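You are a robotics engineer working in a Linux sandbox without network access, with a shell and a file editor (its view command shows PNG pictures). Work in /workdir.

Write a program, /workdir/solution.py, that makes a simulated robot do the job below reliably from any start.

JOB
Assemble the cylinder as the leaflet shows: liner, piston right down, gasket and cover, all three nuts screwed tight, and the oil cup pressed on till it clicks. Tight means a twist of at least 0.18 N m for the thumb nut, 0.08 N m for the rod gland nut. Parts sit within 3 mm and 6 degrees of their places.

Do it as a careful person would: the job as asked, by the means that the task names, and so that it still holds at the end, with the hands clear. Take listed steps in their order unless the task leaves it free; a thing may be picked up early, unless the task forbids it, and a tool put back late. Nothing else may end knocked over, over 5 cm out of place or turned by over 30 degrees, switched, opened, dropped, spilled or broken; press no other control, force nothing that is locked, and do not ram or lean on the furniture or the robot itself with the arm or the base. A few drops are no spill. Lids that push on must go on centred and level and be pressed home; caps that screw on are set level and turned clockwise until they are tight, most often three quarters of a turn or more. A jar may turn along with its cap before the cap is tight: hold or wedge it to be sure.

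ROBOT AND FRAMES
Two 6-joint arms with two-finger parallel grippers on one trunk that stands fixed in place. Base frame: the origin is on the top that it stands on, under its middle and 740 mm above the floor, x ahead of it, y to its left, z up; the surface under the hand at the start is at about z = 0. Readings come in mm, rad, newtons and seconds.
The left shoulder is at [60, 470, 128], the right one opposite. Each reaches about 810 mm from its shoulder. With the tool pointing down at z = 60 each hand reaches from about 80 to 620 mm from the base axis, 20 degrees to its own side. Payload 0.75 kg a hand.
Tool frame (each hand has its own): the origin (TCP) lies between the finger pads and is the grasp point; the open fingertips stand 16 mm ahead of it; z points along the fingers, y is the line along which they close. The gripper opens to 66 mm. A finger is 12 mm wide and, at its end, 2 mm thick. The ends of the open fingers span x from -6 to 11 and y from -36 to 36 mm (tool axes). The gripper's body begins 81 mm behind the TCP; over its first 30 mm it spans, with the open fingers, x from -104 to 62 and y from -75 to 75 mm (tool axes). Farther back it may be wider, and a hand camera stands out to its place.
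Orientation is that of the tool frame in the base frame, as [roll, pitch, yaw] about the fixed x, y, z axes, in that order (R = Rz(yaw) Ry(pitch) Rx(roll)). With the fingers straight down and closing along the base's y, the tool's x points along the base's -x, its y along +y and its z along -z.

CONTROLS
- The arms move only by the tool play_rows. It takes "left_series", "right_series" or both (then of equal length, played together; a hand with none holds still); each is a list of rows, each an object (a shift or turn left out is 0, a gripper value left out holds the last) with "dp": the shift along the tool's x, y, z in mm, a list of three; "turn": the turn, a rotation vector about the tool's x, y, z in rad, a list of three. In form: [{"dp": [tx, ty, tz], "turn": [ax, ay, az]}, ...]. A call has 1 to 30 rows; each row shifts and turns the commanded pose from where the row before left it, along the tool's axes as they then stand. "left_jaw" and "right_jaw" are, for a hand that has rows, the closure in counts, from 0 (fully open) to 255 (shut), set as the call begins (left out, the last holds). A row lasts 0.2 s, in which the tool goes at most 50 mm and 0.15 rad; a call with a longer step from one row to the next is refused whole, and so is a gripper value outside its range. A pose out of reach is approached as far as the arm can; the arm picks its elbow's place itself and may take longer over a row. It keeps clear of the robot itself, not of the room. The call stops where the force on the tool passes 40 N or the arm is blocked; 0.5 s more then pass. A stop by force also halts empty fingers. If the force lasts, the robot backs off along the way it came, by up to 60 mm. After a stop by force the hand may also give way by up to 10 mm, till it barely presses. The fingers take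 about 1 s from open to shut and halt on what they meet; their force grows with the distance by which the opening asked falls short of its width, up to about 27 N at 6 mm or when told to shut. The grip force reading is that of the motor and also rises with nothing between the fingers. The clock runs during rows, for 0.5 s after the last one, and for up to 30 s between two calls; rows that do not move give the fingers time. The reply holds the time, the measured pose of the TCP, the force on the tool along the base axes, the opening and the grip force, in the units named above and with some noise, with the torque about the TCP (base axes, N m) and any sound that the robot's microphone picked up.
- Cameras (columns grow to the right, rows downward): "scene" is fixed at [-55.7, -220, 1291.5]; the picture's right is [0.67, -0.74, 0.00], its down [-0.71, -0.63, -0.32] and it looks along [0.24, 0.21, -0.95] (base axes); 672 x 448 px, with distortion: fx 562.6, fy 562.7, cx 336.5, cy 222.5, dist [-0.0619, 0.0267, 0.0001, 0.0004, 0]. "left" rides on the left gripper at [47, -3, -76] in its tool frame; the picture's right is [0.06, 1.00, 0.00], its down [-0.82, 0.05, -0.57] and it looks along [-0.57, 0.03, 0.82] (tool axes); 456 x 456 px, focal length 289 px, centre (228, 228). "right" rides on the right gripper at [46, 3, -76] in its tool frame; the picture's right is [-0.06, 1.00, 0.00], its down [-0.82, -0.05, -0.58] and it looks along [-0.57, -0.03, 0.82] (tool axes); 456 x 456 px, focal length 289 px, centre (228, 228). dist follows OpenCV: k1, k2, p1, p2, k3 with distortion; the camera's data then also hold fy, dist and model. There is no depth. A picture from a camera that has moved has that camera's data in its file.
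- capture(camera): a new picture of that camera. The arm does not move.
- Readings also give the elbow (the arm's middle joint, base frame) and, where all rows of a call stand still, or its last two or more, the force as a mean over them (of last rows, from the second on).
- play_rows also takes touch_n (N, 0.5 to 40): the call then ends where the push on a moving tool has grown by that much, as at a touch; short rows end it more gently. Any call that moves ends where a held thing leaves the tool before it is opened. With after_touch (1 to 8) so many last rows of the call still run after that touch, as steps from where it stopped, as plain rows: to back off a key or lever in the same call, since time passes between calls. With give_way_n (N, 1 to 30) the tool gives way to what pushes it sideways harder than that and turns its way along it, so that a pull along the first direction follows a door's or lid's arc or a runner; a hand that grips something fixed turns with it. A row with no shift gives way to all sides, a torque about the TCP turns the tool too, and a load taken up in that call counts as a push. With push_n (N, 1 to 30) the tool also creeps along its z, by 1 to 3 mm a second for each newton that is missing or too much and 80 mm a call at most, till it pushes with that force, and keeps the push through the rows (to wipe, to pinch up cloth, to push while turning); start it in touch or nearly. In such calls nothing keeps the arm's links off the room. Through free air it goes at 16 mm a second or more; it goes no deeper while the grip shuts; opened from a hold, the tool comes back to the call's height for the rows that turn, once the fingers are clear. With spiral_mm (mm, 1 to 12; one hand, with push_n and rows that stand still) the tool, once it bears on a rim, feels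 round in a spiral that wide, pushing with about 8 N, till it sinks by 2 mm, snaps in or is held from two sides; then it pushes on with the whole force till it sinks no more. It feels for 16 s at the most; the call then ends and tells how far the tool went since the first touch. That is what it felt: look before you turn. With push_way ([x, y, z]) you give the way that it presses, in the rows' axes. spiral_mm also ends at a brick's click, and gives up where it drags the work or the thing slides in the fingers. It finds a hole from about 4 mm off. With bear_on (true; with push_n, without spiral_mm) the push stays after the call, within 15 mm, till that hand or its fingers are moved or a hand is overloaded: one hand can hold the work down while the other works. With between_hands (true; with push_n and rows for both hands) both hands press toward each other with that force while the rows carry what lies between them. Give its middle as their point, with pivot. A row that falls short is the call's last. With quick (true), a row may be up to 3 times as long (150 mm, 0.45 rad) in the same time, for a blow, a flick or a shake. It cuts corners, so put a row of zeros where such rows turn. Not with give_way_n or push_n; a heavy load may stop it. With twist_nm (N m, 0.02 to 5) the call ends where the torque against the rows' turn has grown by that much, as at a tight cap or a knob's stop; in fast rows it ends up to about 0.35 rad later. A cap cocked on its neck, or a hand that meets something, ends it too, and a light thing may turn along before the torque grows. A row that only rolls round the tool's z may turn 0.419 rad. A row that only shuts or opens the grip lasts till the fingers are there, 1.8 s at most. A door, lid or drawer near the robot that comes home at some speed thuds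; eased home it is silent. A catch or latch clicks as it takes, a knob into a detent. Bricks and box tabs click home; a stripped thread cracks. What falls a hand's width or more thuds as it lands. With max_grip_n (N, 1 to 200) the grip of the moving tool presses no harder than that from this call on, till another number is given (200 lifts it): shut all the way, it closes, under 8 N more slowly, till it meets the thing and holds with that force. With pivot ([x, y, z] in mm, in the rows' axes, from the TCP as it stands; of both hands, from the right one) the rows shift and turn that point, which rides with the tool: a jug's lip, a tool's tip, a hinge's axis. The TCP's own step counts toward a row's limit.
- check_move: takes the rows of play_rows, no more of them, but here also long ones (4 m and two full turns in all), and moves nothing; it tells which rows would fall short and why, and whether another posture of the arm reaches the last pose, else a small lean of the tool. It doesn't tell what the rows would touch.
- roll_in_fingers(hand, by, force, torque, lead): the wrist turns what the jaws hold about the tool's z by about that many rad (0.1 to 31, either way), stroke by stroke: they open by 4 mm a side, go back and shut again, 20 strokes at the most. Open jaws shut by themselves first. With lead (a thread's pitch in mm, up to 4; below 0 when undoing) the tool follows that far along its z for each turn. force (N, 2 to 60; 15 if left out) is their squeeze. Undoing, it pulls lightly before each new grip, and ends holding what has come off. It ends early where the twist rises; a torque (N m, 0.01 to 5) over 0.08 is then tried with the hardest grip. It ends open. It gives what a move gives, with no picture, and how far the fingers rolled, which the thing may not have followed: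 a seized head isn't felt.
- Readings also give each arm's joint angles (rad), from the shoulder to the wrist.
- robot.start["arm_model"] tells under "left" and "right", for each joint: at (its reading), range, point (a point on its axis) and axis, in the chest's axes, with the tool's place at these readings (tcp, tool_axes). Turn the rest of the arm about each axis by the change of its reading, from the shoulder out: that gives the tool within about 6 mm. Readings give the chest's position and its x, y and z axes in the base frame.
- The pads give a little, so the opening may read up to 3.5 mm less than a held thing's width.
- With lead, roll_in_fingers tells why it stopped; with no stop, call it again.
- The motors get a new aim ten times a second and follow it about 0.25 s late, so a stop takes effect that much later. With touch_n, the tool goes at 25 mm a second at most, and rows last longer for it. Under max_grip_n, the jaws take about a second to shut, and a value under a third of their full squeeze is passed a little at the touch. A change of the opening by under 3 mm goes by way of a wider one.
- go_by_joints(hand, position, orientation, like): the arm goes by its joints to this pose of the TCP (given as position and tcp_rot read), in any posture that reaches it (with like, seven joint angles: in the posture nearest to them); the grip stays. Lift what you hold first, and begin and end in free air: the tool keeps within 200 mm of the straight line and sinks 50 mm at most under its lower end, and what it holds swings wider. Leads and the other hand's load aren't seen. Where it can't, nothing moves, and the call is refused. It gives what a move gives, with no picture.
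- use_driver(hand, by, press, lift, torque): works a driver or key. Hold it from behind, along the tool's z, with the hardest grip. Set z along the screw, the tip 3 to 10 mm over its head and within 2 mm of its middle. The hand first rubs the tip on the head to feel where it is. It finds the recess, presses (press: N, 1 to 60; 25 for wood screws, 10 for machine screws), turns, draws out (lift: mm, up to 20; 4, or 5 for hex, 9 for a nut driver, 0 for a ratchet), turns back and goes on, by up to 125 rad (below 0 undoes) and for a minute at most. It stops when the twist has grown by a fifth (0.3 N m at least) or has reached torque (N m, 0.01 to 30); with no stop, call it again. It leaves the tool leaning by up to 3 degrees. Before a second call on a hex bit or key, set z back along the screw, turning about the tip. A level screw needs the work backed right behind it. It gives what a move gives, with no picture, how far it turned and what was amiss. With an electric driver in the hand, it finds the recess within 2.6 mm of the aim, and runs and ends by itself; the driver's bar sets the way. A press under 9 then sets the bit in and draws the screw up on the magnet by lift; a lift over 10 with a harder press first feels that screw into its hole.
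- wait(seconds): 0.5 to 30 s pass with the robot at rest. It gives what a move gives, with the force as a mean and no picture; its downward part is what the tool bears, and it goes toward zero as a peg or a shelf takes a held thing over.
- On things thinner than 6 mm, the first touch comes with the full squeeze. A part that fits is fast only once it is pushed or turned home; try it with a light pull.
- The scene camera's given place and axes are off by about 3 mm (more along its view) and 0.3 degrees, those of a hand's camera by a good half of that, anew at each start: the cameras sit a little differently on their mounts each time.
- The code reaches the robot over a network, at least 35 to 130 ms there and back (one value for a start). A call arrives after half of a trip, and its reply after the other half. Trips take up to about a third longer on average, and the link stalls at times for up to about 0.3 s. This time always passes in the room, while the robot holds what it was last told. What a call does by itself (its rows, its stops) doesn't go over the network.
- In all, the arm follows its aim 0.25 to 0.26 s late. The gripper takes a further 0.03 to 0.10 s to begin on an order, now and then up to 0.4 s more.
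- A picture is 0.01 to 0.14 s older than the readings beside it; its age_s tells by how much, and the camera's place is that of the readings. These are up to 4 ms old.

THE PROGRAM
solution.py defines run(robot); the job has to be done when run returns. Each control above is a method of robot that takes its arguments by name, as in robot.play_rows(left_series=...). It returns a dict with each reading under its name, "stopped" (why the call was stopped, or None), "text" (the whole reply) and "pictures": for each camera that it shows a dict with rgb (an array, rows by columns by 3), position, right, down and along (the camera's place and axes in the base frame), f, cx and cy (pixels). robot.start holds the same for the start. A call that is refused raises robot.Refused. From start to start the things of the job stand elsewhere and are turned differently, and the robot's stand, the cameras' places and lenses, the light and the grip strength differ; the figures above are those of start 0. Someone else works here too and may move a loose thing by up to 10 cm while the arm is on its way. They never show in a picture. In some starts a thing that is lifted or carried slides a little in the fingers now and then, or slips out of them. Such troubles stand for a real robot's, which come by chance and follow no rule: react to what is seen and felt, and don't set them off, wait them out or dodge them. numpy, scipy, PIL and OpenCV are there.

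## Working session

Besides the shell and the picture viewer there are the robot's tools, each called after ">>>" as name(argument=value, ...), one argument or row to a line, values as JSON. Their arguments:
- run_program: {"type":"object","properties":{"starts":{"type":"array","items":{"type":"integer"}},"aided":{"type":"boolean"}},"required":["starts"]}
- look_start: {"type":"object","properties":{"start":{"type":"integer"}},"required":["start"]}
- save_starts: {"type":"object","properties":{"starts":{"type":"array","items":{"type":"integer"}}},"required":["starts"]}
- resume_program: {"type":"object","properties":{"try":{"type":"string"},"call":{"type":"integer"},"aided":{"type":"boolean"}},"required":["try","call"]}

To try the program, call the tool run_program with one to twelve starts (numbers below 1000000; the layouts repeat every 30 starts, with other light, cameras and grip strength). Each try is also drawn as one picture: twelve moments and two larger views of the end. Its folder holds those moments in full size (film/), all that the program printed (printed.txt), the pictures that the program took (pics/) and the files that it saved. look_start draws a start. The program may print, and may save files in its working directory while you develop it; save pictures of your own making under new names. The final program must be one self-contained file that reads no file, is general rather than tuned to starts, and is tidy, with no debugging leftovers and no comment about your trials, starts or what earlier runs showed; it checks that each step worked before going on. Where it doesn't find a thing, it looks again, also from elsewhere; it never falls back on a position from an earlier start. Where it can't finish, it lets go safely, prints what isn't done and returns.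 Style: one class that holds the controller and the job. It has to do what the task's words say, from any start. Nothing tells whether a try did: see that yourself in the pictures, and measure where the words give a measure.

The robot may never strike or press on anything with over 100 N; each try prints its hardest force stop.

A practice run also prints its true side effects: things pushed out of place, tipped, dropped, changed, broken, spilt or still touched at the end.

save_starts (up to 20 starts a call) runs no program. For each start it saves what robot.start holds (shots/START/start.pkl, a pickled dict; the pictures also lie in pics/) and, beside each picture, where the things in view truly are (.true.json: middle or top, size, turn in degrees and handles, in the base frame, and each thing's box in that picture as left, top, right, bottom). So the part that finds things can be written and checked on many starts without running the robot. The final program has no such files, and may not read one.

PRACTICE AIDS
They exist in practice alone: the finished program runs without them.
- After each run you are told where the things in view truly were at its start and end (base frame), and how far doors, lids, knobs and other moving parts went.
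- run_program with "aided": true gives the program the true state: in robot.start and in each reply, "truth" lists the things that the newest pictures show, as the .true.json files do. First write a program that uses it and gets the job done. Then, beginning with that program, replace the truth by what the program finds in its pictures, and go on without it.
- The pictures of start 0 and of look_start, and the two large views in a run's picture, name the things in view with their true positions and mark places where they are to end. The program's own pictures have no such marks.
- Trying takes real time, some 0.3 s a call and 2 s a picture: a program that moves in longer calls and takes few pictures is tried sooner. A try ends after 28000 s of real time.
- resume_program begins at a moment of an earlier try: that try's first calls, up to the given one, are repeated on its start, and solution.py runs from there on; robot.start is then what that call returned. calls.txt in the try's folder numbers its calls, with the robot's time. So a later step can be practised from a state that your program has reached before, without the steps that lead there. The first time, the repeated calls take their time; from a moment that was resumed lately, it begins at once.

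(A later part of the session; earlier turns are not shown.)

```bash
cd /workdir && cat src/a_geometry.py src/b_shapes.py src/d_kinematics.py src/e_parts.py
```

```text
"""Assembles the model engine cylinder: liner, piston, gasket, cover, three nuts and oil cup.

Every thing is found by fitting its outline to the edges in the pictures. The casting and its
board serve as a gauge, against which each arm's readings are corrected as the work goes on.
Lengths are in mm, angles in rad; a pose is a 4 x 4 matrix, a twist is a shift and a turn.
"""
import itertools
from types import SimpleNamespace as Record

import cv2
import numpy as np
from scipy.sparse.csgraph import dijkstra
from scipy.spatial import ConvexHull
from scipy.spatial.transform import Rotation

X, Y, Z = np.eye(3)
DEG = np.pi / 180


# ---------------------------------------------------------------------------- poses

def unit(v):
    v = np.asarray(v, float)
    return v / np.maximum(np.linalg.norm(v, axis=-1, keepdims=True), 1e-12)


def shift(by):
    by = np.asarray(by, float)
    pose = np.tile(np.eye(4), by.shape[:-1] + (1, 1))
    pose[..., :3, 3] = by
    return pose


def turn(vector):
    vector = np.asarray(vector, float)
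    pose = shift(np.zeros_like(vector))
    matrices = Rotation.from_rotvec(vector.reshape(-1, 3)).as_matrix()
    pose[..., :3, :3] = matrices.reshape(vector.shape + (3,))
    return pose


def about(axis, angle):
    return turn(np.multiply.outer(angle, axis))


def along(axis, length):
    return shift(np.multiply.outer(length, axis))


def inverse(pose):
    return np.linalg.inv(pose)


def carry(pose, points):
    """The points (n x 3), given in the pose's frame, in the outer frame."""
    return np.asarray(points, float) @ np.swapaxes(pose[..., :3, :3], -1, -2) + pose[..., None, :3, 3]


def twist(start, end):
    """The shift and the turn, both in the outer frame's axes, that lead from start to end."""
    relative = end[..., :3, :3] @ np.swapaxes(start[..., :3, :3], -1, -2)
    vector = Rotation.from_matrix(relative.reshape(-1, 3, 3)).as_rotvec()
    return np.concatenate([end[..., :3, 3] - start[..., :3, 3], vector.reshape(relative.shape[:-1])], -1)


def twisted(pose, by):
    moved = turn(by[..., 3:]) @ pose
    moved[..., :3, 3] = pose[:3, 3] + by[..., :3]
    return moved


def swing(start, end):
    """The shortest turn that takes one direction into another."""
    axis = np.cross(start, end)
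    if np.linalg.norm(axis) < 1e-9:
        axis = np.cross(start, X if abs(start[0]) < 0.9 else Y)
    return about(unit(axis), np.arccos(np.clip(np.dot(start, end), -1, 1)))


def tilt(pose):
    return np.arccos(np.clip(pose[..., 2, 2], -1, 1))


def stiffness(spreads, pose=np.eye(4)):
    """The information matrix of a twist with these spreads along and about the pose's axes."""
    axes = np.kron(np.eye(2), pose[:3, :3])
    return axes @ np.diag(np.asarray(spreads, float) ** -2) @ axes.T


DOWN = about(Y, np.pi)


# ---------------------------------------------------------------------------- shapes
# A shape has edge points (place, tangent and the normal of the face that must be in view), round
# flanks whose outline depends on the eye, and convex solids (planes) that hide and obstruct.

def piece(edges=(), flanks=(), corners=None):
    solids = [] if corners is None else [np.unique(ConvexHull(corners).equations.round(5), axis=0)]
    return Record(edges=list(edges), flanks=list(flanks), solids=solids,
                  corners=[] if corners is None else [np.asarray(corners, float)])


def shape(*pieces):
    blocks = [c for p in pieces for c in p.corners]
    return Record(edges=np.vstack([e for p in pieces for e in p.edges] or [np.zeros((0, 9))]),
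                  flanks=[f for p in pieces for f in p.flanks],
                  solids=[s for p in pieces for s in p.solids],
                  blocks=blocks, low=np.vstack(blocks).min(0), high=np.vstack(blocks).max(0))


def edge(points, tangents, normal=(0, 0, 0)):
    return np.hstack(np.broadcast_arrays(points, unit(tangents), np.asarray(normal, float)))


def line(start, end, count, normal=(0, 0, 0)):
    return edge(np.linspace(start, end, count + 2)[1:-1], np.subtract(end, start), normal)


def arc(radius, z, angles, at=(0, 0), normal=(0, 0, 0)):
    out = np.c_[np.cos(angles), np.sin(angles), 0 * angles]
    return edge(radius * out + [*at, z], np.cross(Z, out), normal)


def ring(radius, z, at=(0, 0), normal=(0, 0, 0), count=None):
    count = count or int(np.clip(2.2 * radius, 8, 36))
    return arc(radius, z, np.arange(count) * 2 * np.pi / count, at, normal)


def hole(radius, z, at=(0, 0), facing=1):
    return piece([ring(radius, z, at, facing * Z)])


def shoulder(radius, z, slope):
    """A blunt ring where a taper meets a cylinder, which shows only as part of the outline."""
    inward = -ring(1, 0, count=20)[:, :3]
    return piece([ring(radius, z, normal=inward + rise * Z, count=20) for rise in (0, slope)])


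def cone(r0, z0, r1, z1, at=(0, 0), rims=(True, True), flank=None):
    ends = ((r0, z0), (r1, z1))
    count = int((z1 - z0) / 3.5) if flank is None else flank
    corners = np.vstack([arc(r, z, np.arange(16) * np.pi / 8, at)[:, :3] for r, z in ends])
    return piece([ring(r, z, at) for (r, z), shown in zip(ends, rims) if shown],
                 [(r0, z0, r1, z1, np.array(at, float), count)] if count else [], corners)


def box(x0, x1, y0, y1, z0, z1, pitch=8, uprights=0, rims=(True, True)):
    plan = [(x0, y0), (x1, y0), (x1, y1), (x0, y1)]
    edges = [line((*a, z), (*b, z), int(np.linalg.norm(np.subtract(a, b)) / pitch))
             for a, b in zip(plan, plan[1:] + plan[:1]) for z, shown in zip((z0, z1), rims) if shown]
    edges += [line((*a, z0), (*a, z1), uprights) for a in plan if uprights]
    return piece(edges, corners=[(*a, z) for a in plan for z in (z0, z1)])


def lozenge(z0, z1, rims=(True, True), waist=28.0, ear=12.0, span=40.0):
    """The outline that flange, gasket and cover share, long along y."""
    side = np.arcsin((waist - ear) / span)
    levels = []
    for z in (z0, z1):
        half = [arc(waist, z, np.linspace(-side, side, 6)),
                arc(ear, z, np.linspace(side, np.pi - side, 7), (0, span))]
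        half += [line(half[0][-1, :3] * [s, 1, 1], half[1][0, :3] * [s, 1, 1], 7) for s in (1, -1)]
        half = np.vstack(half)
        levels.append(np.vstack([half, half * np.tile([-1, -1, 1], 3)]))
    return piece([level for level, shown in zip(levels, rims) if shown], corners=np.vstack(levels)[:, :3])


STUDS = ((0, 40), (0, -40))
NIPPLE = (-42.8, 0)
BOARD_TOP = 9.0
BOARD = shape(box(-95, 125, -320.2, 320.2, -BOARD_TOP, 0, pitch=11, rims=(False, True)))
GASKET_REST = shape(box(-52, -28, 214, 276, 0, 12))
REST_BLOCKS = shape(box(-52, -28, 214, 222, 0, 12), box(-52, -28, 268, 276, 0, 12))
CASTING = shape(
    box(-57.7, 57.7, -61.6, 61.6, 0, 9.9, pitch=7),
    *[cone(4.95, 9.9, 4.95, 14.9, (x, y), (False, True), 0) for x in (-46, 46) for y in (-50, 50)],
    cone(33, 9.9, 33, 14, flank=0),
    cone(26.8, 14, 26.8, 62.5, rims=(False, False), flank=8),
    lozenge(62.5, 70.1), hole(20.55, 70.1),
    *[cone(2.65, 70.1, 2.65, 87.2, at) for at in STUDS],
    box(-53.2, -15, -21.3, 21.3, 9.9, 47.3, pitch=6, uprights=4),
    cone(3.4, 47.3, 3.4, 56.9, NIPPLE))
POST = shape(cone(48, 0, 48, 70), cone(28, 0, 28, 700))
ARM_BASE = shape(cone(108, 0, 108, 20), cone(60, 0, 60, 110))
# The leaflet's frame lies under the middle of its lower edge; the sheet leans back along x.
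LEAFLET = shape(piece([*[line((x, -210.4, z), (x, 210.4, z), 40) for x, z in ((0.5, 5.8), (150.5, 266))],
                       *[line((0.5, y, 5.8), (150.5, y, 266), 30) for y in (-210.4, 210.4)]],
                      corners=[(x, y, z) for y in (-210.4, 210.4) for x, z in ((1, 0), (0.5, 5.8), (150.5, 266), (193, 0))]))

LINER = shape(cone(18.85, 0, 18.85, 55.5), hole(16.4, 55.5), hole(16.4, 0, facing=-1))
PISTON = shape(cone(14.9, 0, 14.9, 14.2), cone(4, 14.2, 4, 97, rims=(True, False)),
               cone(4, 97, 3, 99.5, rims=(False, True)))
GASKET = shape(lozenge(0, 2), *[hole(r, z, at, facing) for z, facing in ((0, -1), (2, 1))
                                for r, at in ((16, (0, 0)), (3.4, STUDS[0]), (3.4, STUDS[1]))])
COVER = shape(lozenge(0, 6.7), cone(10.8, 6.7, 10.8, 17.05), cone(7.75, 17.05, 7.75, 24.8), hole(4.3, 24.8),
              *[hole(3.35, z, at, facing) for at in STUDS for z, facing in ((0, -1), (6.7, 1))])
THUMB_NUT = shape(cone(7.9, 0, 7.9, 12.2, rims=(True, False)), cone(12.7, 12.2, 12.7, 25, flank=5),
                  hole(3.2, 25), hole(3.2, 0, facing=-1))
GLAND_NUT = shape(cone(12.1, 0, 12.1, 14.9, flank=5), hole(4.3, 14.9), hole(8.2, 0, facing=-1))
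OIL_CUP = shape(cone(6.8, 0, 6.8, 8.8, rims=(True, False), flank=4), hole(4.9, 0, facing=-1),
                cone(6.8, 8.8, 9.4, 12.6, rims=(False, False), flank=2), shoulder(9.4, 12.6, 0.68),
                cone(9.4, 12.6, 9.4, 26, rims=(False, False), flank=6),
                cone(9.96, 26, 9.96, 28.8, rims=(False, True)),
                cone(9.96, 28.8, 3, 31, rims=(False, False)))

# Sections of a finger: depth along the tool's z, its extent in x, and its thickness.
FINGER = np.array([(16, -2.5, 7.4, 1.7), (-20, -14.2, 15.4, 15.7), (-40, -20.7, 21.8, 20.2),
                   (-62, -28, 22, 24)])
FINGERTIP = FINGER[0, 0]
FULL_GAP = 66.0


def finger_edges(gap):
    """The fingers' edges that their own camera sees against the scene."""
    lines = [((-2.5, 0, 16), (-20.7, 5, -40), 30), ((-2.5, 0, 16), (7.4, 0, 16), 8),
             ((7.4, 1.66, 16), (15.4, 15.7, -20), 24)]
    edges = [line((a[0], s * (gap / 2 + a[1]), a[2]), (b[0], s * (gap / 2 + b[1]), b[2]), count)
             for s in (1, -1) for a, b, count in lines]
    return shape(Record(edges=edges, flanks=[], solids=[], corners=[e[:, :3] for e in edges]))


def finger_blocks(gap):
    """The corners of the convex blocks that the fingers and their slides fill."""
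    blade = [(x, y, z) for z, far, near, thick in FINGER for x in (far, near) for y in (0, thick)]
    slide = [(x, y, z) for x in (-28, 22.5) for y in (10, 150) for z in (-62, -37)]
    return [(np.array(block) + Y * gap / 2) * [1, s, 1] for block in (blade, slide) for s in (1, -1)]


def hand_spheres(gap):
    """Spheres (x, y, z, radius) in the tool frame that cover fingers, gripper and cameras."""
    spheres = []
    for z in (16, 11, 5, -2, -10, -20, -32, -46):
        far, near, thick = (np.interp(-z, -FINGER[:, 0], FINGER[:, k]) for k in (1, 2, 3))
        spheres += [(x, s * (gap / 2 + y), z, 0) for s in (1, -1) for y in (0, thick)
                    for x in np.linspace(far, near, 3 if z > 0 else 4)]
    spheres += [(0, s * (gap / 2 + 14), -64, 24) for s in (1, -1)]
    spheres += [(x, y, -92, 17) for x in (-15, 15) for y in (-64, -32, 0, 32, 64)]
    spheres += [(x, y, -104, 22) for x in (-86, -54) for y in (-10, 10)]
    spheres += [(49, 0, -83, 18), (-82, 0, -126, 29), (-45, 0, -135, 35),
                (0, 0, -135, 45), (0, 0, -170, 42), (0, 0, -205, 45)]
    return np.array(spheres, float)


def depth_outside(form, pose, points):
    """How far the points lie outside the shape; a lower bound, and below 0 inside."""
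    local = carry(inverse(pose), points)
    return np.maximum(np.maximum(form.low - local, local - form.high).max(1),
                      np.min([(s[:, :3] @ local.T + s[:, 3:]).max(0) for s in form.solids], axis=0))


def hidden(form, points, eye):
    """Which of the points the shape hides from the eye, all in the shape's frame."""
    result = np.zeros(len(points), bool)
    for solid in form.solids:
        room = -0.3 - solid[:, 3] - points @ solid[:, :3].T
        rate = (eye - points) @ solid[:, :3].T
        meets = room / np.where(rate == 0, 1e-12, rate)
        result |= (np.where(rate < 0, meets, 0).max(1).clip(0) < np.where(rate >= 0, meets, 1).min(1).clip(None, 1))
    return result


def outline(form, eye):
    """The points and tangents of the shape's edges that show from the eye."""
    edges = [form.edges]
    for r0, z0, r1, z1, at, count in form.flanks:
        toward, slope = eye[:2] - at, (r1 - r0) / (z1 - z0)
        cosine = (r0 + slope * (eye[2] - z0)) / max(np.hypot(*toward), 1e-6)
        if abs(cosine) < 1:
            for angle in np.arctan2(toward[1], toward[0]) + np.arccos(cosine) * np.array([1, -1]):
                out = np.array([np.cos(angle), np.sin(angle)])
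                edges.append(line((*(at + r0 * out), z0), (*(at + r1 * out), z1), count))
    edges = np.vstack(edges)
    edges = edges[((eye - edges[:, :3]) * edges[:, 6:]).sum(1) >= 0]
    edges = edges[~hidden(form, edges[:, :3], eye)]
    return edges[:, :3], edges[:, 3:6]


# ---------------------------------------------------------------------------- arm kinematics

JOINTS = [0, 1, 3, 4, 5, 6]
# What sets the true tool off from the read one: joint offsets, sag of shoulder and elbow, two link
# lengths, shift and lean of the arm's foot, shift and turn of the hand. These are their spreads.
ERROR_SPREADS = np.r_[[DEG] * 3, [3 * DEG] * 3, [0.7 * DEG] * 2, 2, 2, 7, 7, 3, [0.3 * DEG] * 2, [1.2] * 3, [0.3 * DEG] * 3]


def forward(arm, joints, lengths=None):
    """The tool's pose and the elbow's place at these joint readings."""
    upper, fore = arm.lengths[:2] if lengths is None else np.moveaxis(lengths, -1, 0)
    waist, shoulder, elbow, roll, pitch, spin = np.moveaxis(joints * arm.senses, -1, 0)
    at_elbow = shift(arm.shoulder) @ about(Z, waist) @ about(Y, shoulder + arm.bend) @ along(Z, upper)
    at_wrist = at_elbow @ about(Y, elbow - arm.bend) @ along(Z, fore) @ about(Z, roll)
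    return at_wrist @ about(Y, pitch) @ about(Z, spin) @ along(Z, arm.lengths[2]), at_elbow[..., :3, 3]


def backward(arm, pose):
    """The joint readings for a read pose; the arm is stretched toward one out of its reach."""
    upper, fore, hand = arm.lengths
    wrist = pose[..., :3, 3] - hand * pose[..., :3, 2] - arm.shoulder
    span = np.linalg.norm(wrist, axis=-1)
    fold = np.arccos(np.clip((span ** 2 - upper ** 2 - fore ** 2) / (2 * upper * fore), -1, 1))
    waist = np.arctan2(wrist[..., 1], wrist[..., 0])
    lean = np.arccos(wrist[..., 2] / span) - np.arctan2(fore * np.sin(fold), upper + fore * np.cos(fold))
    rest = about(Y, -lean - fold) @ about(Z, -waist) @ pose
    return arm.senses * np.stack([
        waist, lean - arm.bend, fold + arm.bend, np.arctan2(rest[..., 1, 2], rest[..., 0, 2]),
        tilt(rest), np.arctan2(rest[..., 2, 1], -rest[..., 2, 0])], -1)


def stretch(arm, joints):
    """How far out the wrist is, in units of half a metre; the shoulder's load goes with it."""
    return (arm.lengths[0] * np.sin(joints[..., 1:2] + arm.bend)
            + arm.lengths[1] * np.sin(joints[..., 1:2] + joints[..., 2:3])) / 500


def lead(arm, joints, slack):
    """How far the aims lie from the joints; slack runs from -1 to 1 across each joint's dead band."""
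    return slack * dead_band(arm, joints) - stretch(arm, joints) * [0, 0.5 * DEG, 0, 0, 0, 0]


def dead_band(arm, joints):
    """The half widths of the joints' friction, taken on the small side so as never to overshoot."""
    return (np.array([0.07, 0.05, 0.18, 0.06, 0.09, 0.07]) + stretch(arm, joints) * [0, 0.58, 0, 0, 0, 0]) * DEG


def true_pose(arm, joints, errors=None):
    """Where the tool truly is at these joint readings."""
    errors = arm.errors if errors is None else errors
    bent = joints + errors[..., :6]
    bent[..., 1:3] += errors[..., 6:8] * (stretch(arm, joints) - 1)
    tool = forward(arm, bent, arm.lengths[:2] + errors[..., 8:10])[0]
    foot = shift(arm.shoulder + errors[..., 10:13]) @ turn(errors[..., 13:15] @ [X, Y]) @ shift(-arm.shoulder)
    return foot @ tool @ shift(errors[..., 15:18]) @ turn(errors[..., 18:21])


def solve(arm, pose):
    """The joint readings at which the tool truly has this pose."""
    joints = backward(arm, pose) - arm.errors[:6]
    for _ in range(4):
        ideal = forward(arm, joints + arm.errors[:6])[0]
        joints = backward(arm, pose @ inverse(true_pose(arm, joints)) @ ideal) - arm.errors[:6]
    return joints


def leeway(arm, joints):
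    """The angle left to a joint limit, a straight elbow or wrist, or a shoulder so unloaded that it has play."""
    fold = joints[..., 2] - arm.bend + min(arm.errors[2], 0)
    limits = np.minimum(joints - arm.ranges[:, 0], arm.ranges[:, 1] - joints).min(-1)
    return np.min([limits - 0.08, fold - 0.27, joints[..., 4] - 0.3, 1.5 * (stretch(arm, joints)[..., 0] - 0.25)], axis=0)


def spaced(arm, route):
    """Close joint readings along a route, and how far the tool has gone or turned at each."""
    fine = np.vstack([route[:1]] + [np.linspace(a, b, 31)[1:] for a, b in zip(route, route[1:])])
    poses = forward(arm, fine)[0]
    steps = twist(poses[:-1], poses[1:])
    lengths = np.maximum(np.linalg.norm(steps[:, :3], axis=1), 290 * np.linalg.norm(steps[:, 3:], axis=1))
    return fine, np.r_[0, np.cumsum(lengths + 1e-6)]


def resampled(fine, gone, marks):
    return np.stack([np.interp(marks, gone, column) for column in fine.T], 1)


def calibrate(arm):
    """Fits the arm's errors to its sightings of the rig, most closely to those in the latest posture."""
    joints = np.array([s.joints for s in arm.sightings])
    seen = np.array([s.seen for s in arm.sightings])
    rig = np.array([s.rig for s in arm.sightings])
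    apart = np.linalg.norm((joints - joints[-1]) * [3, 3, 2, 1, 1, 0.5], axis=1)
    age = np.arange(len(joints))[::-1]
    slack = 0.04 + 0.3 * np.tanh(apart) + 0.1 * np.tanh(age / 3)
    whiten = np.array([np.linalg.inv(np.linalg.cholesky(s.scatter + np.diag([k ** 2] * 3 + [(k / 200) ** 2] * 3)))
                       for s, k in zip(arm.sightings, slack)])
    probes = np.vstack([np.zeros(len(ERROR_SPREADS)), np.diag(ERROR_SPREADS) * 1e-3])
    for round_ in range(5):
        misses = twist(rig, true_pose(arm, joints, (arm.errors + probes)[:, None]) @ arm.mount @ seen)
        misses = np.einsum("nij,knj->kni", whiten, misses)
        trust = 1 / np.sqrt(1 + (misses[0] ** 2).sum(1) / 25 * (round_ > 1))
        misses = (misses * trust[:, None]).reshape(len(probes), -1)
        rates = (misses[1:] - misses[0]) / 1e-3
        normal = rates @ rates.T + np.eye(len(rates))
        arm.errors = arm.errors - ERROR_SPREADS * np.linalg.solve(
            normal, rates @ misses[0] + arm.errors / ERROR_SPREADS)
    arm.doubts = (np.linalg.cholesky(np.linalg.inv(normal)) * ERROR_SPREADS[:, None]).T




# ---------------------------------------------------------------------------- the parts

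def hold(height, width, bite, lean=180, yaws=(0,)):
    """A way to hold a part: at this height and across this width, the fingertips reaching bite mm past it,
    the tool leaning by up to lean degrees from the part's axis and turned to one of the yaws. With a bite
    below 0 the fingertips go on from there till they feel the ground."""
    return Record(height=height, width=width, bite=bite, gap=min(width + 22, FULL_GAP), yaws=np.array(yaws) * DEG,
                  leans=[angle * DEG for angle in range(-165, 181, 15) if abs(angle) <= lean])


def part(name, form, seat, entry, hover, holds, release=0.0, travel=0.0, lean=45, twist=0.0):
    """seat: its place on the casting. entry, hover, release: the heights above the seat at which it begins to
    go in, clears what stands about, and must be let go; travel: how far it is screwed or pressed. It is fitted in
    the first of the holds, the tool leaning by up to lean degrees. twist: the torque that makes a nut tight."""
    is_round = abs(form.high[0] - form.high[1]) < 1
    return Record(name=name, form=form, seat=np.array(seat, float), entry=entry, hover=hover, holds=holds,
                  release=release, travel=travel, lean=lean * DEG, twist=twist, round=is_round,
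                  spins=about(Z, np.arange(24) * 15 * DEG if is_round else np.array([0, np.pi])),
                  bulk=7.0 if form is PISTON else form.high[2] / 2, pose=None, last_seen=None, fitted=False)


def parts_list():
    return [part("liner", LINER, (0, 0, 14), 56.1, 78, [hold(49, 37.7, 7)], release=20),
            part("piston", PISTON, (0, 0, 14), 56.1, 78, [hold(88, 8, 8, 105), hold(45, 8, 4, 105)]),
            part("gasket", GASKET, (0, 0, 70.1), 17.1, 60, [hold(1, 56, 5, 45), hold(1, 56, -2, 15)], release=7.5),
            part("cover", COVER, (0, 0, 72.1), 41.4, 62,
                 [hold(14.5, 21.6, 4.5, 30, range(0, 180, 15)), hold(4.5, 56, 2.7)]),
            *[part("thumb nut", THUMB_NUT, (*stud, 79.3), 7.9, 32, [hold(19, 25.4, 5)], travel=6.2, lean=0, twist=0.18)
              for stud in STUDS],
            part("gland nut", GLAND_NUT, (0, 0, 91), 22.5, 44, [hold(8.5, 24.2, 4.5)], travel=3.2, lean=0, twist=0.08),
            part("oil cup", OIL_CUP, (*NIPPLE, 48.5), 8.4, 46, [hold(21, 19.5, 5)], travel=6.7, lean=15)]


def grasps(arm, item):
    """The ways in which this arm may hold a part, each with the part's pose in the tool."""
    found = []
    for way in item.holds:
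        for lean, yaw in itertools.product(way.leans, way.yaws):
            pad = [-arm.errors[15] if item.twist and lean == 0 else 2.5, 0, FINGERTIP - way.bite]
            tool = about(Z, yaw + np.pi / 2) @ along(Z, way.height) @ about(Y, -lean) @ DOWN @ inverse(shift(pad))
            found.append(Record(arm=arm, hold=way, lean=lean, grip=inverse(tool),
                                fits=way.height == item.holds[0].height and abs(lean) <= item.lean))
    return found


def resting(item, places, turns):
    """The part's poses when it rests on these places in these turns."""
    poses = turns @ along(Z, -item.bulk)
    return shift(places) @ along(Z, -carry(poses, np.vstack(item.form.blocks))[..., 2].min(-1)) @ poses


def jaw_counts(gap):
    return int(np.clip(round(255 * (1 - gap / FULL_GAP)), 0, 255))


STAND_OFF = 55.0
LIFT = 35.0
SPIN_LIMIT = 2.85
Setback = RuntimeError
```

```bash
cd /workdir && cat src/f_moving.py src/h_planning.py
```

```text
class CylinderAssembly:
    """The controller of both arms and the job."""

    def __init__(self, robot):
        self.robot = robot
        self.parts = parts_list()
        self.rig = None
        self.leaflet = None
        self.heard = set()
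        self.random = np.random.default_rng(0)
        self.arms = [self.make_arm(side, robot.start) for side in ("left", "right")]
        self.note(robot.start)
        for arm in self.arms:
            self.find_mount(arm, robot.start["pictures"][arm.side])

    # ------------------------------------------------------------------------ moving

    @staticmethod
    def make_arm(side, start):
        model = start["arm_model"][side]
        points = np.array([*np.array(model["point"])[[1, 3, 5]], model["tcp"]])
        upper = points[1] - points[0]
        sense = np.sign(model["axis"][0][2])
        return Record(side=side, shoulder=points[0] + start["chest position"],
                      lengths=np.linalg.norm(np.diff(points, axis=0), axis=1),
                      bend=np.arctan2(upper @ np.cross(model["axis"][1], Z), upper[2]) - model["at"][1],
                      senses=np.array([sense, 1, 1, sense, 1, sense]), ranges=np.array(model["range"])[JOINTS],
                      errors=np.zeros(len(ERROR_SPREADS)), doubts=np.diag(ERROR_SPREADS), sightings=[],
                      slack=np.zeros(6), mount_score=-1.0, parked=False, held=None, hold=None, grip=None)

    def note(self, reply):
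        """Takes over the readings of a reply."""
        for arm in self.arms:
            pose = shift(reply[f"{arm.side}_position"])
            pose[:3, :3] = Rotation.from_euler("xyz", reply[f"{arm.side}_tcp_rot"]).as_matrix()
            arm.joints = backward(arm, pose)
            arm.gap = reply[f"{arm.side}_finger_gap"]
            arm.force = np.array(reply[f"{arm.side}_force"])
        if "snap" in str(reply.get("heard")):
            self.heard.add("snap")
        return reply

    @staticmethod
    def tool(arm):
        return true_pose(arm, arm.joints)

    def follow(self, arm, path, gap=None, rest=1, **options):
        """Plays a path of joint readings, leading each joint by its friction; tells why it stopped."""
        if gap is not None:
            options[f"{arm.side}_jaw"] = jaw_counts(gap)
        for first in range(0, len(path), 30 - rest):
            points = np.vstack([arm.joints, path[first:first + 30 - rest]])
            bands, slacks = dead_band(arm, points), [arm.slack]
            for step, band in zip(np.diff(points, axis=0), bands[1:]):
                slacks.append(np.clip(slacks[-1] + step * [1, 8, 4, 1, 1, 1] / band, -1, 1))
            poses = forward(arm, points + lead(arm, points, np.array(slacks)))[0]
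            rows = [{"dp": step[:3].tolist(), "turn": step[3:].tolist()}
                    for step in twist(np.eye(4), inverse(poses[:-1]) @ poses[1:])]
            reply = self.note(self.robot.play_rows(
                **{f"{arm.side}_series": rows + [{"dp": [0, 0, 0]}] * rest}, **options))
            moved = arm.joints - points[0]
            if reply["stopped"] or "out of reach" in reply["text"]:
                arm.slack = np.zeros(6)
                return reply["stopped"] or "out of reach"
            arm.slack = np.clip(slacks[-1] + (points[-1] - arm.joints) / bands[-1], -1, 1)
            sliding = (abs(moved) > 0.15 * DEG) & (slacks[-1] * (points[-1] - points[-2]) > 0)
            arm.slack[sliding] = np.sign(slacks[-1][sliding])
        return None

    def glide(self, arm, pose, pace=12.0, **options):
        """Moves the tool along a straight line, by about pace mm a row."""
        start = self.tool(arm)
        by = twist(start, pose)
        count = int(np.ceil(max(np.linalg.norm(by[:3]) / pace, np.linalg.norm(by[3:]) / 0.08, 1)))
        path = solve(arm, twisted(start, np.outer(np.arange(1, count + 1) / count, by)))
        return self.follow(arm, path, **options)

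    def steer(self, arm, frame, by, **options):
        """Makes a small twist of a frame fixed in the tool, sparing a joint that would have to reverse."""
        here = self.tool(arm) @ frame
        weights = 1 / np.array([0.3, 0.3, 1.2, 0.5 * DEG, 0.5 * DEG, 0.3 * DEG])
        rates = twist(here, true_pose(arm, arm.joints + 1e-5 * np.eye(6)) @ frame) * weights / 1e-5
        choices = []
        for spared in ((), (1,), (2,)):
            step, used = np.zeros(6), np.setdiff1d(range(6), spared)
            step[used] = np.linalg.lstsq(rates[used].T, by * weights, rcond=None)[0]
            crossing = abs(np.sign(step) - arm.slack) * (step != 0) * dead_band(arm, arm.joints)
            doubt = np.minimum(0.4 * crossing, 3 * abs(step))[1:3, None] * rates[1:3]
            choices.append((((step @ rates - by * weights) ** 2).sum() + (doubt ** 2).sum(), step))
        step = min(choices, key=lambda choice: choice[0])[1]
        count = int(np.linalg.norm(by[:3]) / 4) + 1
        return self.follow(arm, arm.joints + np.outer(np.arange(1, count + 1) / count, step), rest=0, **options)

    def set_gap(self, arm, gap, **options):
        self.note(self.robot.play_rows(**{f"{arm.side}_series": [{"dp": [0, 0, 0]}] * 2,
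                                          f"{arm.side}_jaw": jaw_counts(gap)}, **options))

    def fixtures(self):
        fixed = [(POST, np.eye(4))] + [(ARM_BASE, shift(arm.shoulder * [1, 1, 0])) for arm in self.arms]
        if self.rig is not None:
            fixed += [(form, self.rig) for form in (BOARD, REST_BLOCKS, CASTING)]
        if self.leaflet is not None:
            fixed.append((LEAFLET, self.leaflet))
        return fixed

    def ground(self, point):
        """The height of what lies under a point."""
        column = np.c_[np.tile(point[:2], (120, 1)), np.arange(120) + 0.5]
        inside = np.min([depth_outside(form, self.rig, column) for form in (BOARD, GASKET_REST, CASTING)], axis=0) < 0
        return (column[:, 2] + 0.5)[inside].max(initial=0)

    def standing(self, but=None):
        """The shapes and poses of the parts that are known and not in a hand."""
        return [(item.form, item.pose) for item in self.parts
                if item.pose is not None and item is not but and all(arm.held is not item for arm in self.arms)]

    def missing(self):
        return [item for item in self.parts if item.pose is None]

    def floor(self):
        """The height that the hands keep above while some part may be anywhere."""
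        return max([BOARD_TOP + item.form.high[2] for item in self.missing()], default=0)

    def clearance(self, arm, joints, gap, load=None, but=None):
        """The least distance of hand, forearm and load (a shape and its pose in the tool) from anything."""
        tools = true_pose(arm, joints)
        spheres = hand_spheres(gap)
        if load is not None:
            spheres = np.vstack([spheres, np.pad(carry(load[1], load[0].edges[::2, :3]), ((0, 0), (0, 1)))])
        points = carry(tools, spheres[:, :3])
        forearm = np.linspace(points[:, len(hand_spheres(gap)) - 1], forward(arm, joints)[1], 5, axis=1)[:, 1:]
        points = np.concatenate([points, forearm], 1)
        radii = np.r_[spheres[:, 3], [45] * 4]
        flat = points.reshape(-1, 3)
        distance = flat[:, 2] - self.floor()
        for form, pose in self.fixtures() + self.standing(but):
            corners = carry(pose, np.vstack(form.blocks))
            near = ((flat > corners.min(0) - 75) & (flat < corners.max(0) + 75)).all(1)
            distance[near] = np.minimum(distance[near], depth_outside(form, pose, flat[near]))
        return (distance.reshape(len(joints), -1) - radii).min(1)

    def travel(self, arm, goal, gap=None, homing=False):
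        """Takes the arm to these joint readings on the shortest way found that is clear."""
        for other in self.arms:
            if other is not arm and not other.parked and not homing:
                self.park(other)
        arm.parked = False
        width = arm.gap if gap is None else max(gap, arm.gap)
        for margin, detours in ((22, 0), (22, 60), (13, 0), (13, 120), (6, 120)):
            route = self.find_route(arm, goal, width, margin, detours)
            if route is not None:
                break
        else:
            raise Setback("no clear way for the arm")
        fine, gone = spaced(arm, route)
        count = int(gone[-1] / 32) + 1
        speeds = np.r_[0.4, np.ones(count), 0.6, 0.25] if count > 1 else np.ones(2)
        stopped = self.follow(arm, resampled(fine, gone, np.cumsum(speeds) / speeds.sum() * gone[-1]), gap)
        if stopped:
            raise Setback(f"the arm was stopped on its way: {stopped}")

    def park(self, arm):
        """Takes the hand out to its side, clear of the work and of the scene camera's view."""
        side = np.sign(arm.shoulder[1])
        pose = shift(arm.shoulder + [200, -side * 40, 100]) @ about(Z, -side * 0.4) @ DOWN
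        self.travel(arm, backward(arm, pose), None if arm.held else FULL_GAP, homing=True)
        arm.parked = True

    def find_route(self, arm, goal, gap, margin, detours):
        """A chain of joint readings that keeps a margin, which may dwindle toward both ends."""
        load = (arm.held.form, arm.grip) if arm.held else None
        ends = np.array([arm.joints, goal])
        tools = true_pose(arm, ends)
        least = self.clearance(arm, ends, gap, load) - 1.5

        def is_clear(joints):
            away = twist(tools[:, None], true_pose(arm, joints))
            wanted = np.minimum((least[:, None] + 0.12 * np.linalg.norm(away[..., :3], axis=2)).min(0), margin)
            return self.clearance(arm, joints, gap, load) >= wanted

        lifts = np.array([along(Z, up) @ tools @ along(Z, -back) for up, back in (
            (0, 25), (0, 60), (25, 0), (50, 0), (80, 0), (120, 0), (170, 0))]).reshape(-1, 4, 4)
        noise = self.random.normal([0, -0.8, 0.2, 0, 0, 0], [0.5, 0.6, 0.8, 0.3, 0.8, 0.3], (detours, 6))
        between = ends[0] + self.random.uniform(-0.2, 1.2, (detours, 1)).clip(0, 1) * (ends[1] - ends[0])
        stops = np.vstack([solve(arm, lifts), between + np.geomspace(0.05, 0.7, detours)[:, None] * noise])
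        stops = stops[leeway(arm, stops) > -0.05]
        stops = np.vstack([ends, stops[is_clear(stops)]])
        costs = np.linalg.norm((stops[:, None] - stops) * [6, 6, 4, 2, 2, 1], axis=2) + 0.1
        checked = set()
        for _ in range(150):
            before = dijkstra(costs, indices=0, return_predecessors=True)[1]
            if before[1] < 0:
                return None
            chain = [1]
            while chain[0]:
                chain.insert(0, before[chain[0]])
            for leg in set(zip(chain, chain[1:])) - checked:
                fine, gone = spaced(arm, stops[list(leg)])
                if not is_clear(resampled(fine, gone, np.linspace(0, gone[-1], int(gone[-1] / 10) + 3))).all():
                    costs[leg] = np.inf
                    break
                checked.add(leg)
            else:
                return stops[chain]
        return None


    # ------------------------------------------------------------------------ planning

    def strain(self, arm, poses, gap, but=None, room=1.5, spin=0.0):
        """A cost for each series of tool poses (... x n x 4 x 4), infinite if it cannot be taken."""
        series = poses.reshape(-1, *poses.shape[-3:])
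        cost = np.full(len(series), np.inf)
        plausible = np.flatnonzero((series[:, 0, 2, 2] < -0.45) & (abs(series[:, 0, 2, 1]) < 0.45))
        for first in range(0, len(plausible), 400):
            chosen = plausible[first:first + 400]
            joints = solve(arm, series[chosen].reshape(-1, 4, 4)).reshape(len(chosen), -1, 6)
            free = leeway(arm, joints).min(1)
            able = (free > 0) & (abs(np.diff(joints, axis=1)).max((1, 2), initial=0) < 1.2)
            if able.any():
                joints = joints[able]
                clear = self.clearance(arm, joints.reshape(-1, 6), gap, but=but).reshape(len(joints), -1).min(1)
                wrist = joints[:, 0, 3] ** 2 + (joints[:, 0, 5] * arm.senses[5] - spin) ** 2
                cost[chosen[able]] = np.where(
                    clear > room, 3 * np.exp(-free[able] / 0.12) + 3 * np.exp(-clear / 4) + 0.15 * wrist, np.inf)
        return cost.reshape(poses.shape[:-3])

    def pick_costs(self, item, grasp, poses):
        """The costs of taking up, or setting down, a part that has these poses."""
        tools = poses @ inverse(grasp.grip)
        ways = np.stack([tools @ along(Z, -back) for back in (0, 20, STAND_OFF)] + [along(Z, LIFT) @ tools], -3)
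        return self.strain(grasp.arm, ways, grasp.hold.gap, item) + 2 * (1 + tools[..., 2, 2]) + 3 * (grasp.hold.bite < 0)

    def fit_costs(self, item, grasp):
        """The costs of fitting a part, for each of the turns that it may have on its seat."""
        tools = self.seat(item) @ item.spins @ inverse(grasp.grip)
        ways = np.stack([along(Z, height) @ tools for height in np.linspace(item.release, item.hover, 3)], -3)
        return 2 * self.strain(grasp.arm, ways, min(grasp.hold.width + 8, FULL_GAP), item, room=0.5,
                               spin=-5.0 if item.twist else 0.0) + 2 * abs(grasp.lean) - 1.5 * bool(item.twist)

    def free_places(self, item):
        """Poses in which the part may be let go for a new grip, their costs, and the index of the one that each
        comes to rest in. A part that is far from upright may also be laid down, or let fall over."""
        spots = carry(self.rig, [(x, y, 0) for x in (-150, -55, 15, 85) for y in (-270, -200, -130, 130, 200, 270)])
        spots[:, 2] = [self.ground(spot) for spot in spots]
        spots = spots[np.argsort(np.linalg.norm(spots - item.pose[:3, 3], axis=1))]
        radius = item.form.high[1] + 12
        things = [thing for thing in self.fixtures() + self.standing(item) if thing[0] is not BOARD]
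        spots = [spot for spot in spots if all(self.ground(spot + radius * way) == spot[2] for way in (X, Y, -X, -Y))
                 and all(depth_outside(form, pose, spot[None] + 3 * Z) > radius + 20 for form, pose in things)]
        headings = about(Z, np.arange(12) * 30 * DEG)
        turns = np.eye(4)[None] if item.round else headings
        ends = np.arange(len(turns))
        if tilt(item.pose) > 40 * DEG:
            spots = spots[:7]
            tilts = (90, 120) if item.round else (40,)
            ends = np.r_[ends, np.tile(np.arange(12) + item.round, len(tilts))]
            turns = np.vstack([turns, *(headings @ about(Y, angle * DEG) for angle in tilts)])
        places = resting(item, np.reshape(spots, (-1, 1, 3)), turns).reshape(-1, 4, 4)
        ends = np.add.outer(np.arange(len(spots)) * len(turns), ends).ravel()
        corners = carry(places[ends], np.vstack(item.form.blocks))
        room = np.min([depth_outside(form, pose, corners.reshape(-1, 3)) for form, pose in things], axis=0)
        tolls = 4 + 3 * (ends != np.arange(len(ends))) + 20 * np.exp(-room.reshape(corners.shape[:2]).min(1) / 10)
        return places, tolls, ends

    def plan(self, item):
        """The first step of the best way to the part's seat: a grasp, the part's pose as that grasp takes
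        it, and a place to set it down at for a new grip (None if it can go straight to its seat)."""
        options = [grasp for arm in self.arms for grasp in grasps(arm, item)]
        taking = np.array([self.pick_costs(item, grasp, item.pose @ item.spins) for grasp in options])
        fitting = np.array([self.fit_costs(item, grasp).min() if grasp.fits else np.inf for grasp in options])
        onward = fitting
        if (taking.min(1) + fitting).min() > 7:
            places, tolls, ends = self.free_places(item)
            places = places[:, None] @ item.spins[::2 if item.round else 1]
            table = np.array([self.pick_costs(item, grasp, places) for grasp in options])
            for _ in range(3):
                via = table + (tolls + (table.min(2) + onward[:, None]).min(0)[ends])[:, None]
                onward = np.minimum(fitting, via.min((1, 2), initial=np.inf))
        best = np.argmin(taking.min(1) + onward)
        if taking[best].min() + onward[best] == np.inf:
            self.lose(item)
            raise Setback(f"no hand can get at the {item.name}")
        place = None if onward[best] == fitting[best] else places.reshape(-1, 4, 4)[via[best].argmin()]
        return options[best], item.pose @ item.spins[taking[best].argmin()], place

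    def viewpoint(self, arm, point, distance, steep, unlike=(), aim=30 * DEG):
        """Joint readings from which the hand's camera sees a point, if possible from a new side; steep and
        aim are the line of sight's angles to the vertical and to the fingers."""
        yaws, leans = (grid.ravel() for grid in np.meshgrid(np.arange(24) * 15 * DEG, np.arange(-25, 40, 12) * DEG))
        target = arm.mount[:3, 3] + distance * np.array([-np.sin(aim), 0, np.cos(aim)])
        tools = shift(point) @ about(Z, yaws) @ about(Y, -leans) @ DOWN @ shift(-target)
        cost = self.strain(arm, tools[:, None], FULL_GAP, room=20) + 2 * (leans + aim - steep) ** 2
        eyes = (tools @ arm.mount)[:, :3, 3]
        for eye in unlike:
            cost += 3 * np.exp(-np.linalg.norm(unit(eyes - point) - unit(eye - point), axis=1) / 0.4)
        return solve(arm, tools[cost.argmin()]) if cost.min() < np.inf else None

    def seat(self, item):
        return self.rig @ shift(item.seat)
```

```bash
cd /workdir && cat src/c_vision.py
```

```text
# ---------------------------------------------------------------------------- pictures

MARGIN = 64
LEVEL = stiffness([20, 20, 0.01, 1e-5, 1e-5, 0.2])


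def make_view(picture):
    pose = shift(picture["position"])
    u, _, v = np.linalg.svd(np.c_[picture["right"], picture["down"], picture["along"]])
    pose[:3, :3] = u @ v
    distorted = picture.get("dist") is not None
    tones = np.sqrt(picture["rgb"].astype(np.float32) + 10) * 16
    return Record(rgb=picture["rgb"], image=cv2.GaussianBlur(tones, (0, 0), 0.7), pose=pose, focal=picture["f"],
                  centre=np.array([picture["cx"], picture["cy"]]) - (0 if distorted else 0.5),
                  dist=picture["dist"][:2] if distorted else (0, 0),
                  free=np.ones(tones.shape[:2], bool), blockers=[], maps=None)


def pixels(view, points):
    """Where points in the camera's frame show in the picture."""
    flat = points[..., :2] / np.maximum(points[..., 2:], 1e-3)
    square = np.minimum((flat * flat).sum(-1, keepdims=True), 1)
    return flat * (1 + view.dist[0] * square + view.dist[1] * square ** 2) * view.focal + view.centre


def project(view, points):
    return pixels(view, carry(inverse(view.pose), points))


def is_free(view, spots, border=1):
    height, width = view.free.shape
    inside = ((spots > border) & (spots < [width - 1 - border, height - 1 - border])).all(-1)
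    index = np.where(inside[..., None], spots, 0).round().astype(int)
    return inside & view.free[index[..., 1], index[..., 0]]


def visible_edges(view, form, pose, blockers=()):
    """The outline points that can show: their places, pixels and normals in the picture."""
    eye = view.pose[:3, 3]
    points, tangents = outline(form, carry(inverse(pose), [eye])[0])
    local = inverse(view.pose) @ pose
    seen = carry(local, points)
    spots = pixels(view, seen)
    ahead = unit(pixels(view, carry(local, points + 0.05 * tangents)) - spots)
    points = carry(pose, points)
    shown = (seen[:, 2] > 15) & is_free(view, spots, 3)
    for other, where in [*view.blockers, *blockers]:
        into = inverse(where)
        shown[shown] = ~hidden(other, carry(into, points[shown]), carry(into, [eye])[0])
    return points[shown], spots[shown], ahead[shown, ::-1] * [1, -1]


def edge_candidates(view, spots, normals, reach):
    """The offsets and strengths of the four strongest edges along each normal."""
    steps = np.arange(-reach - 1, reach + 1.01, 0.5)
    grid = spots[:, None] + steps[:, None] * normals[:, None]
    aside = (normals[:, ::-1] * [1, -1])[:, None]
    tones = sum(cv2.remap(view.image, (grid + k * aside).astype(np.float32), None, cv2.INTER_LINEAR,
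                          borderMode=cv2.BORDER_REPLICATE) for k in (-1.5, 0, 1.5))
    slope = np.linalg.norm(tones[:, 4:] - tones[:, :-4], axis=2) / 6 * is_free(view, grid[:, 2:-2])
    before, here, after = slope[:, :-2], slope[:, 1:-1], slope[:, 2:]
    strength = np.where((here > before) & (here >= after) & (before > 0) & (after > 0), here, 0)
    offset = steps[3:-3] + 0.25 * np.clip((before - after) / np.minimum(before - 2 * here + after, -1e-6), -2, 2)
    best = np.argsort(-strength, 1)[:, :4]
    return np.take_along_axis(offset, best, 1), np.take_along_axis(strength, best, 1)


def associate(offsets, strengths, expected, spread):
    """Each point's likely edge offset, and how much it is trusted (0 to 1)."""
    weights = strengths ** 2 / (strengths ** 2 + 36) * np.sqrt(strengths / 6)
    weights = weights * np.exp(-0.5 * ((offsets - expected[:, None]) / spread) ** 2)
    total = weights.sum(1)
    return (weights * offsets).sum(1) / (total + 1e-9), total / (total + 0.15)


def fit(views, forms, pose, prior, reaches=(5, 3, 2.5), blockers=(), anchor=None):
    """Moves the shapes, which share a pose, onto the pictures' edges; the prior ties it to the anchor."""
    anchor = pose if anchor is None else anchor
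    for reach in reaches:
        rows = []
        for view, form in itertools.product(views, forms):
            points, spots, normals = visible_edges(view, form, pose, [
                *blockers, *((other, pose) for other in forms if other is not form)])
            if len(points):
                seen = carry(inverse(view.pose), points)
                pull = view.focal / seen[:, 2:] * np.c_[normals, -(normals * seen[:, :2]).sum(1) / seen[:, 2]]
                pull = pull @ view.pose[:3, :3].T
                rows.append(np.hstack([pull, np.cross(points - pose[:3, 3], pull),
                                       *edge_candidates(view, spots, normals, reach)]))
        if sum(map(len, rows)) < 8:
            return Record(pose=pose, score=0.0, count=0, information=np.zeros((6, 6)))
        rates, offsets, strengths = np.split(np.vstack(rows), [6, 10], 1)
        step, back = np.zeros(6), prior @ twist(pose, anchor)
        for spread in np.geomspace(reach / 1.5, max(reach / 6, 0.7), 6):
            target, trust = associate(offsets, strengths, rates @ step, spread)
            weighted = rates.T * trust / max(spread, 1) ** 2
            step = np.linalg.solve(weighted @ rates + prior, weighted @ target + back)
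        pose = twisted(pose, step)
    trust = associate(offsets, strengths, rates @ step, 0.7)[1]
    return Record(pose=pose, score=trust.mean(), count=len(trust), information=rates.T * trust @ rates)


def edge_maps(view):
    """For eight directions of the normal, how well each pixel looks like such an edge."""
    if view.maps is None:
        smooth = cv2.GaussianBlur(view.image, (0, 0), 0.7)
        dx, dy = cv2.Sobel(smooth, -1, 1, 0) / 8, cv2.Sobel(smooth, -1, 0, 1) / 8
        view.contrast = size = np.sqrt((dx ** 2 + dy ** 2).sum(2))
        maps = []
        for angle in np.arange(8) * np.pi / 8:
            across = np.linalg.norm(dx * np.cos(angle) + dy * np.sin(angle), axis=2)
            value = np.where(view.free, (across / (size + 1.5)) ** 4 * size / (size + 3), 0.15)
            maps.append(np.pad(cv2.GaussianBlur(value, (0, 0), 1.0), MARGIN, constant_values=0.15))
        view.maps = np.array(maps, np.float32)
    return view.maps


def level_point(view, spots, height):
    """The points at this height that show at these pixels; far off for pixels above the horizon."""
    flat = (np.asarray(spots) - view.centre) / view.focal
    flat = flat / (1 + view.dist[0] * (flat * flat).sum(-1, keepdims=True))
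    rays = np.insert(flat, 2, 1, axis=-1) @ view.pose[:3, :3].T
    return view.pose[:3, 3] + rays * (height - view.pose[2, 3]) / np.minimum(rays[..., 2:], -0.01)


def match(view, form, pose, reach):
    """Slides the outline across the picture; tells the best score and the pose, moved level, that has it."""
    points, spots, normals = visible_edges(view, form, pose)
    if len(spots) < 12:
        return 0.0, pose
    size = 2 * reach + 1
    windows = np.lib.stride_tricks.sliding_window_view(edge_maps(view), (size, size), (1, 2))
    column, row = spots.round().astype(int).T + MARGIN - reach
    bins = np.round(np.arctan2(normals[:, 1], normals[:, 0]) * 8 / np.pi).astype(int) % 8
    scores = windows[bins, row, column].sum(0) / (len(spots) + 10)
    by = np.array(np.unravel_index(scores.argmax(), scores.shape))[::-1] - reach
    middle = points.mean(0)
    return scores.max(), shift(level_point(view, project(view, [middle])[0] + by, middle[2]) - middle) @ pose


def silhouette(view, blocks):
    """The pixels that convex blocks cover, each given by its corners in the base frame."""
    covered = np.zeros(view.free.shape, np.uint8)
    for block in blocks:
        seen = carry(inverse(view.pose), block)
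        front, behind = seen[seen[:, 2] > 5], seen[seen[:, 2] <= 5]
        cuts = front[:, None] + (behind - front[:, None]) * ((front[:, 2:] - 5) / (front[:, 2:] - behind[:, 2]))[..., None]
        if len(front):
            spots = pixels(view, np.vstack([front, cuts.reshape(-1, 3)]))
            cv2.fillConvexPoly(covered, cv2.convexHull(spots.round().astype(np.int32)), 1)
    return covered


def peaks(values, count, radius):
    """The columns and rows of the highest places, no two of them close together."""
    values, found = values.astype(np.float32), []
    for _ in range(count):
        _, top, _, place = cv2.minMaxLoc(values)
        if top <= 0:
            break
        found.append(place)
        cv2.circle(values, place, radius, 0, -1)
    return np.array(found, int).reshape(-1, 2)


def top_view(view, values, height):
    """Samples a map of the picture on a level grid over the work area, 3 mm apart."""
    grid = np.stack(np.meshgrid(np.arange(0.0, 720, 3), np.arange(-480, 480, 3), height), -1)[:, :, 0]
    spots = project(view, grid.reshape(-1, 3)).reshape(*grid.shape[:2], 2).astype(np.float32)
    return grid, cv2.remap(values.astype(np.float32), spots, None, cv2.INTER_LINEAR)


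def spot_casting(view):
    """Looks for the casting where the picture shows something like its blue foot plate."""
    rgb = view.rgb.astype(np.float32)
    blue = (rgb[..., 2] - rgb[..., 0]) / (rgb.sum(2) + 60)
    grid, blue = top_view(view, np.clip(blue - np.percentile(blue, 75) - 0.05, 0, 0.1), 19)
    best = Record(score=0.0)
    for column, row in peaks(cv2.GaussianBlur(blue, (0, 0), 14), 5, 30):
        tries = [match(view, CASTING, shift([*grid[row, column, :2], BOARD_TOP]) @ about(Z, yaw), 30)
                 for yaw in np.arange(45) * 8 * DEG]
        for _, pose in sorted(tries, key=lambda t: -t[0])[:3]:
            found = fit([view], [CASTING, BOARD], fit([view], [CASTING], pose, LEVEL, (5, 3)).pose, LEVEL, (8, 5, 3, 2))
            if found.count > 150 and found.score > best.score:
                best = found
        if best.score > 0.7:
            break
    return best


def spot_leaflet(views, rig):
    """Looks for the leaflet beyond the board."""
    blockers = [(CASTING, rig)]
    tries = [match(views[0], LEAFLET, rig @ shift([ahead, aside, -BOARD_TOP]) @ about(Z, yaw * DEG), 22)
             for ahead in (160, 220, 280) for aside in (-160, -80, 0, 80, 160) for yaw in range(-21, 22, 2)]
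    fits = [fit(views, [LEAFLET], pose, LEVEL, (8, 5, 3), blockers) for _, pose in sorted(tries, key=lambda t: -t[0])[:8]]
    return max(fits, key=lambda found: found.score)


def clutter(views, known, rig, count):
    """The places on the table where the pictures show most edges that no known thing accounts for."""
    total, weight = 0, 0.2
    for view in views:
        edge_maps(view)
        rim = silhouette(view, [carry(rig, BOARD.blocks[0])]) > silhouette(
            view, [carry(rig, BOARD.blocks[0] * [0.985, 0.995, 0])])
        covered = rim | silhouette(view, [carry(pose, block) for form, pose in known for block in form.blocks])
        plain = cv2.dilate(covered | ~view.free, np.ones((7, 7))) == 0
        grid, shown = top_view(view, plain, 16)
        shown *= np.exp(-(np.linalg.norm(grid - view.pose[:3, 3], axis=2) / 450) ** 4)
        total = total + shown * top_view(view, np.clip(view.contrast / 4 - 0.8, 0, 1), 16)[1]
        weight = weight + shown
    heaps = cv2.GaussianBlur(total / weight, (0, 0), 4.5)
    column, row = peaks((heaps - 0.05) * (heaps == cv2.dilate(heaps, np.ones((7, 7)))), count, 8).T
    return grid[row, column]


def attitudes(item, upright):
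    """Turns of a part to try: standing, or else in any other way."""
    if not item.round:
        yaws = about(Z, np.arange(24) * 7.5 * DEG)
        return yaws if upright else (yaws[:, None] @ turn([0 * X, 0.2 * X, -0.2 * X, 0.2 * Y, -0.2 * Y, np.pi * Y])).reshape(-1, 4, 4)
    if upright:
        return np.eye(4)[None]
    index = np.arange(420 if item.form.high[2] > 60 else 130)
    return about(Z, index * np.pi * (3 - np.sqrt(5))) @ about(Y, np.arccos(1 - 2 * (index + 0.5) / len(index)))


def loose(item, pose, spread):
    """A prior that lets a part shift by about spread mm, and turn to match."""
    return stiffness(np.array([1, 1, 1, 0.033, 0.033, 1e-3 if item.round else 0.033]) * spread, pose)


def evidence(found):
    return (found.score - 0.5) * found.count


def showing(views, place):
    """The views that show a place, the best first."""
    ranges = np.array([np.linalg.norm(view.pose[:3, 3] - place) for view in views])
    rooms = np.array([is_free(view, project(view, place + 20 * np.vstack([np.eye(3), -np.eye(3)]))).mean()
                      for view in views])
    return [views[k] for k in np.argsort(ranges / (rooms + 0.01) ** 2) if rooms[k] > 0.3 and ranges[k] < 520][:6]


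def colour_suits(views, item, pose):
    """Tells steel from brass, copper and the red gasket."""
    blocks = [carry(pose, block) for block in item.form.blocks]
    rgb = np.vstack([view.rgb[view.free & (silhouette(view, blocks) > 0)] for view in views]).astype(float)
    warmth = np.median((rgb[:, 0] - rgb[:, 2]) / (rgb[:, 0] + rgb[:, 2] + 20)) if len(rgb) else 0
    return warmth < 0.22 if item.name in ("liner", "thumb nut") else warmth > 0.16 or item.form is PISTON


def identify(views, item, place, turns, blockers):
    """The best fit of a part that rests about this place, in one of these turns."""
    views = showing(views, np.add(place, 15 * Z))
    poses = resting(item, place, turns)
    fits = [Record(score=0.0, count=0)]
    for view in views[:3]:
        reach = (14 + item.bulk * 0.8) * view.focal / np.linalg.norm(view.pose[:3, 3] - place)
        tries = sorted((match(view, item.form, pose, int(min(reach, MARGIN))) for pose in poses), key=lambda t: -t[0])
        fits += [fit(views, [item.form], pose, loose(item, pose, 6), (7, 4, 2.5), blockers)
                 for score, pose in tries[:1 + len(turns) // 40] if score > 0.17]
    return max([found for found in fits if found.count == 0 or colour_suits(views[:3], item, found.pose)], key=evidence)
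```

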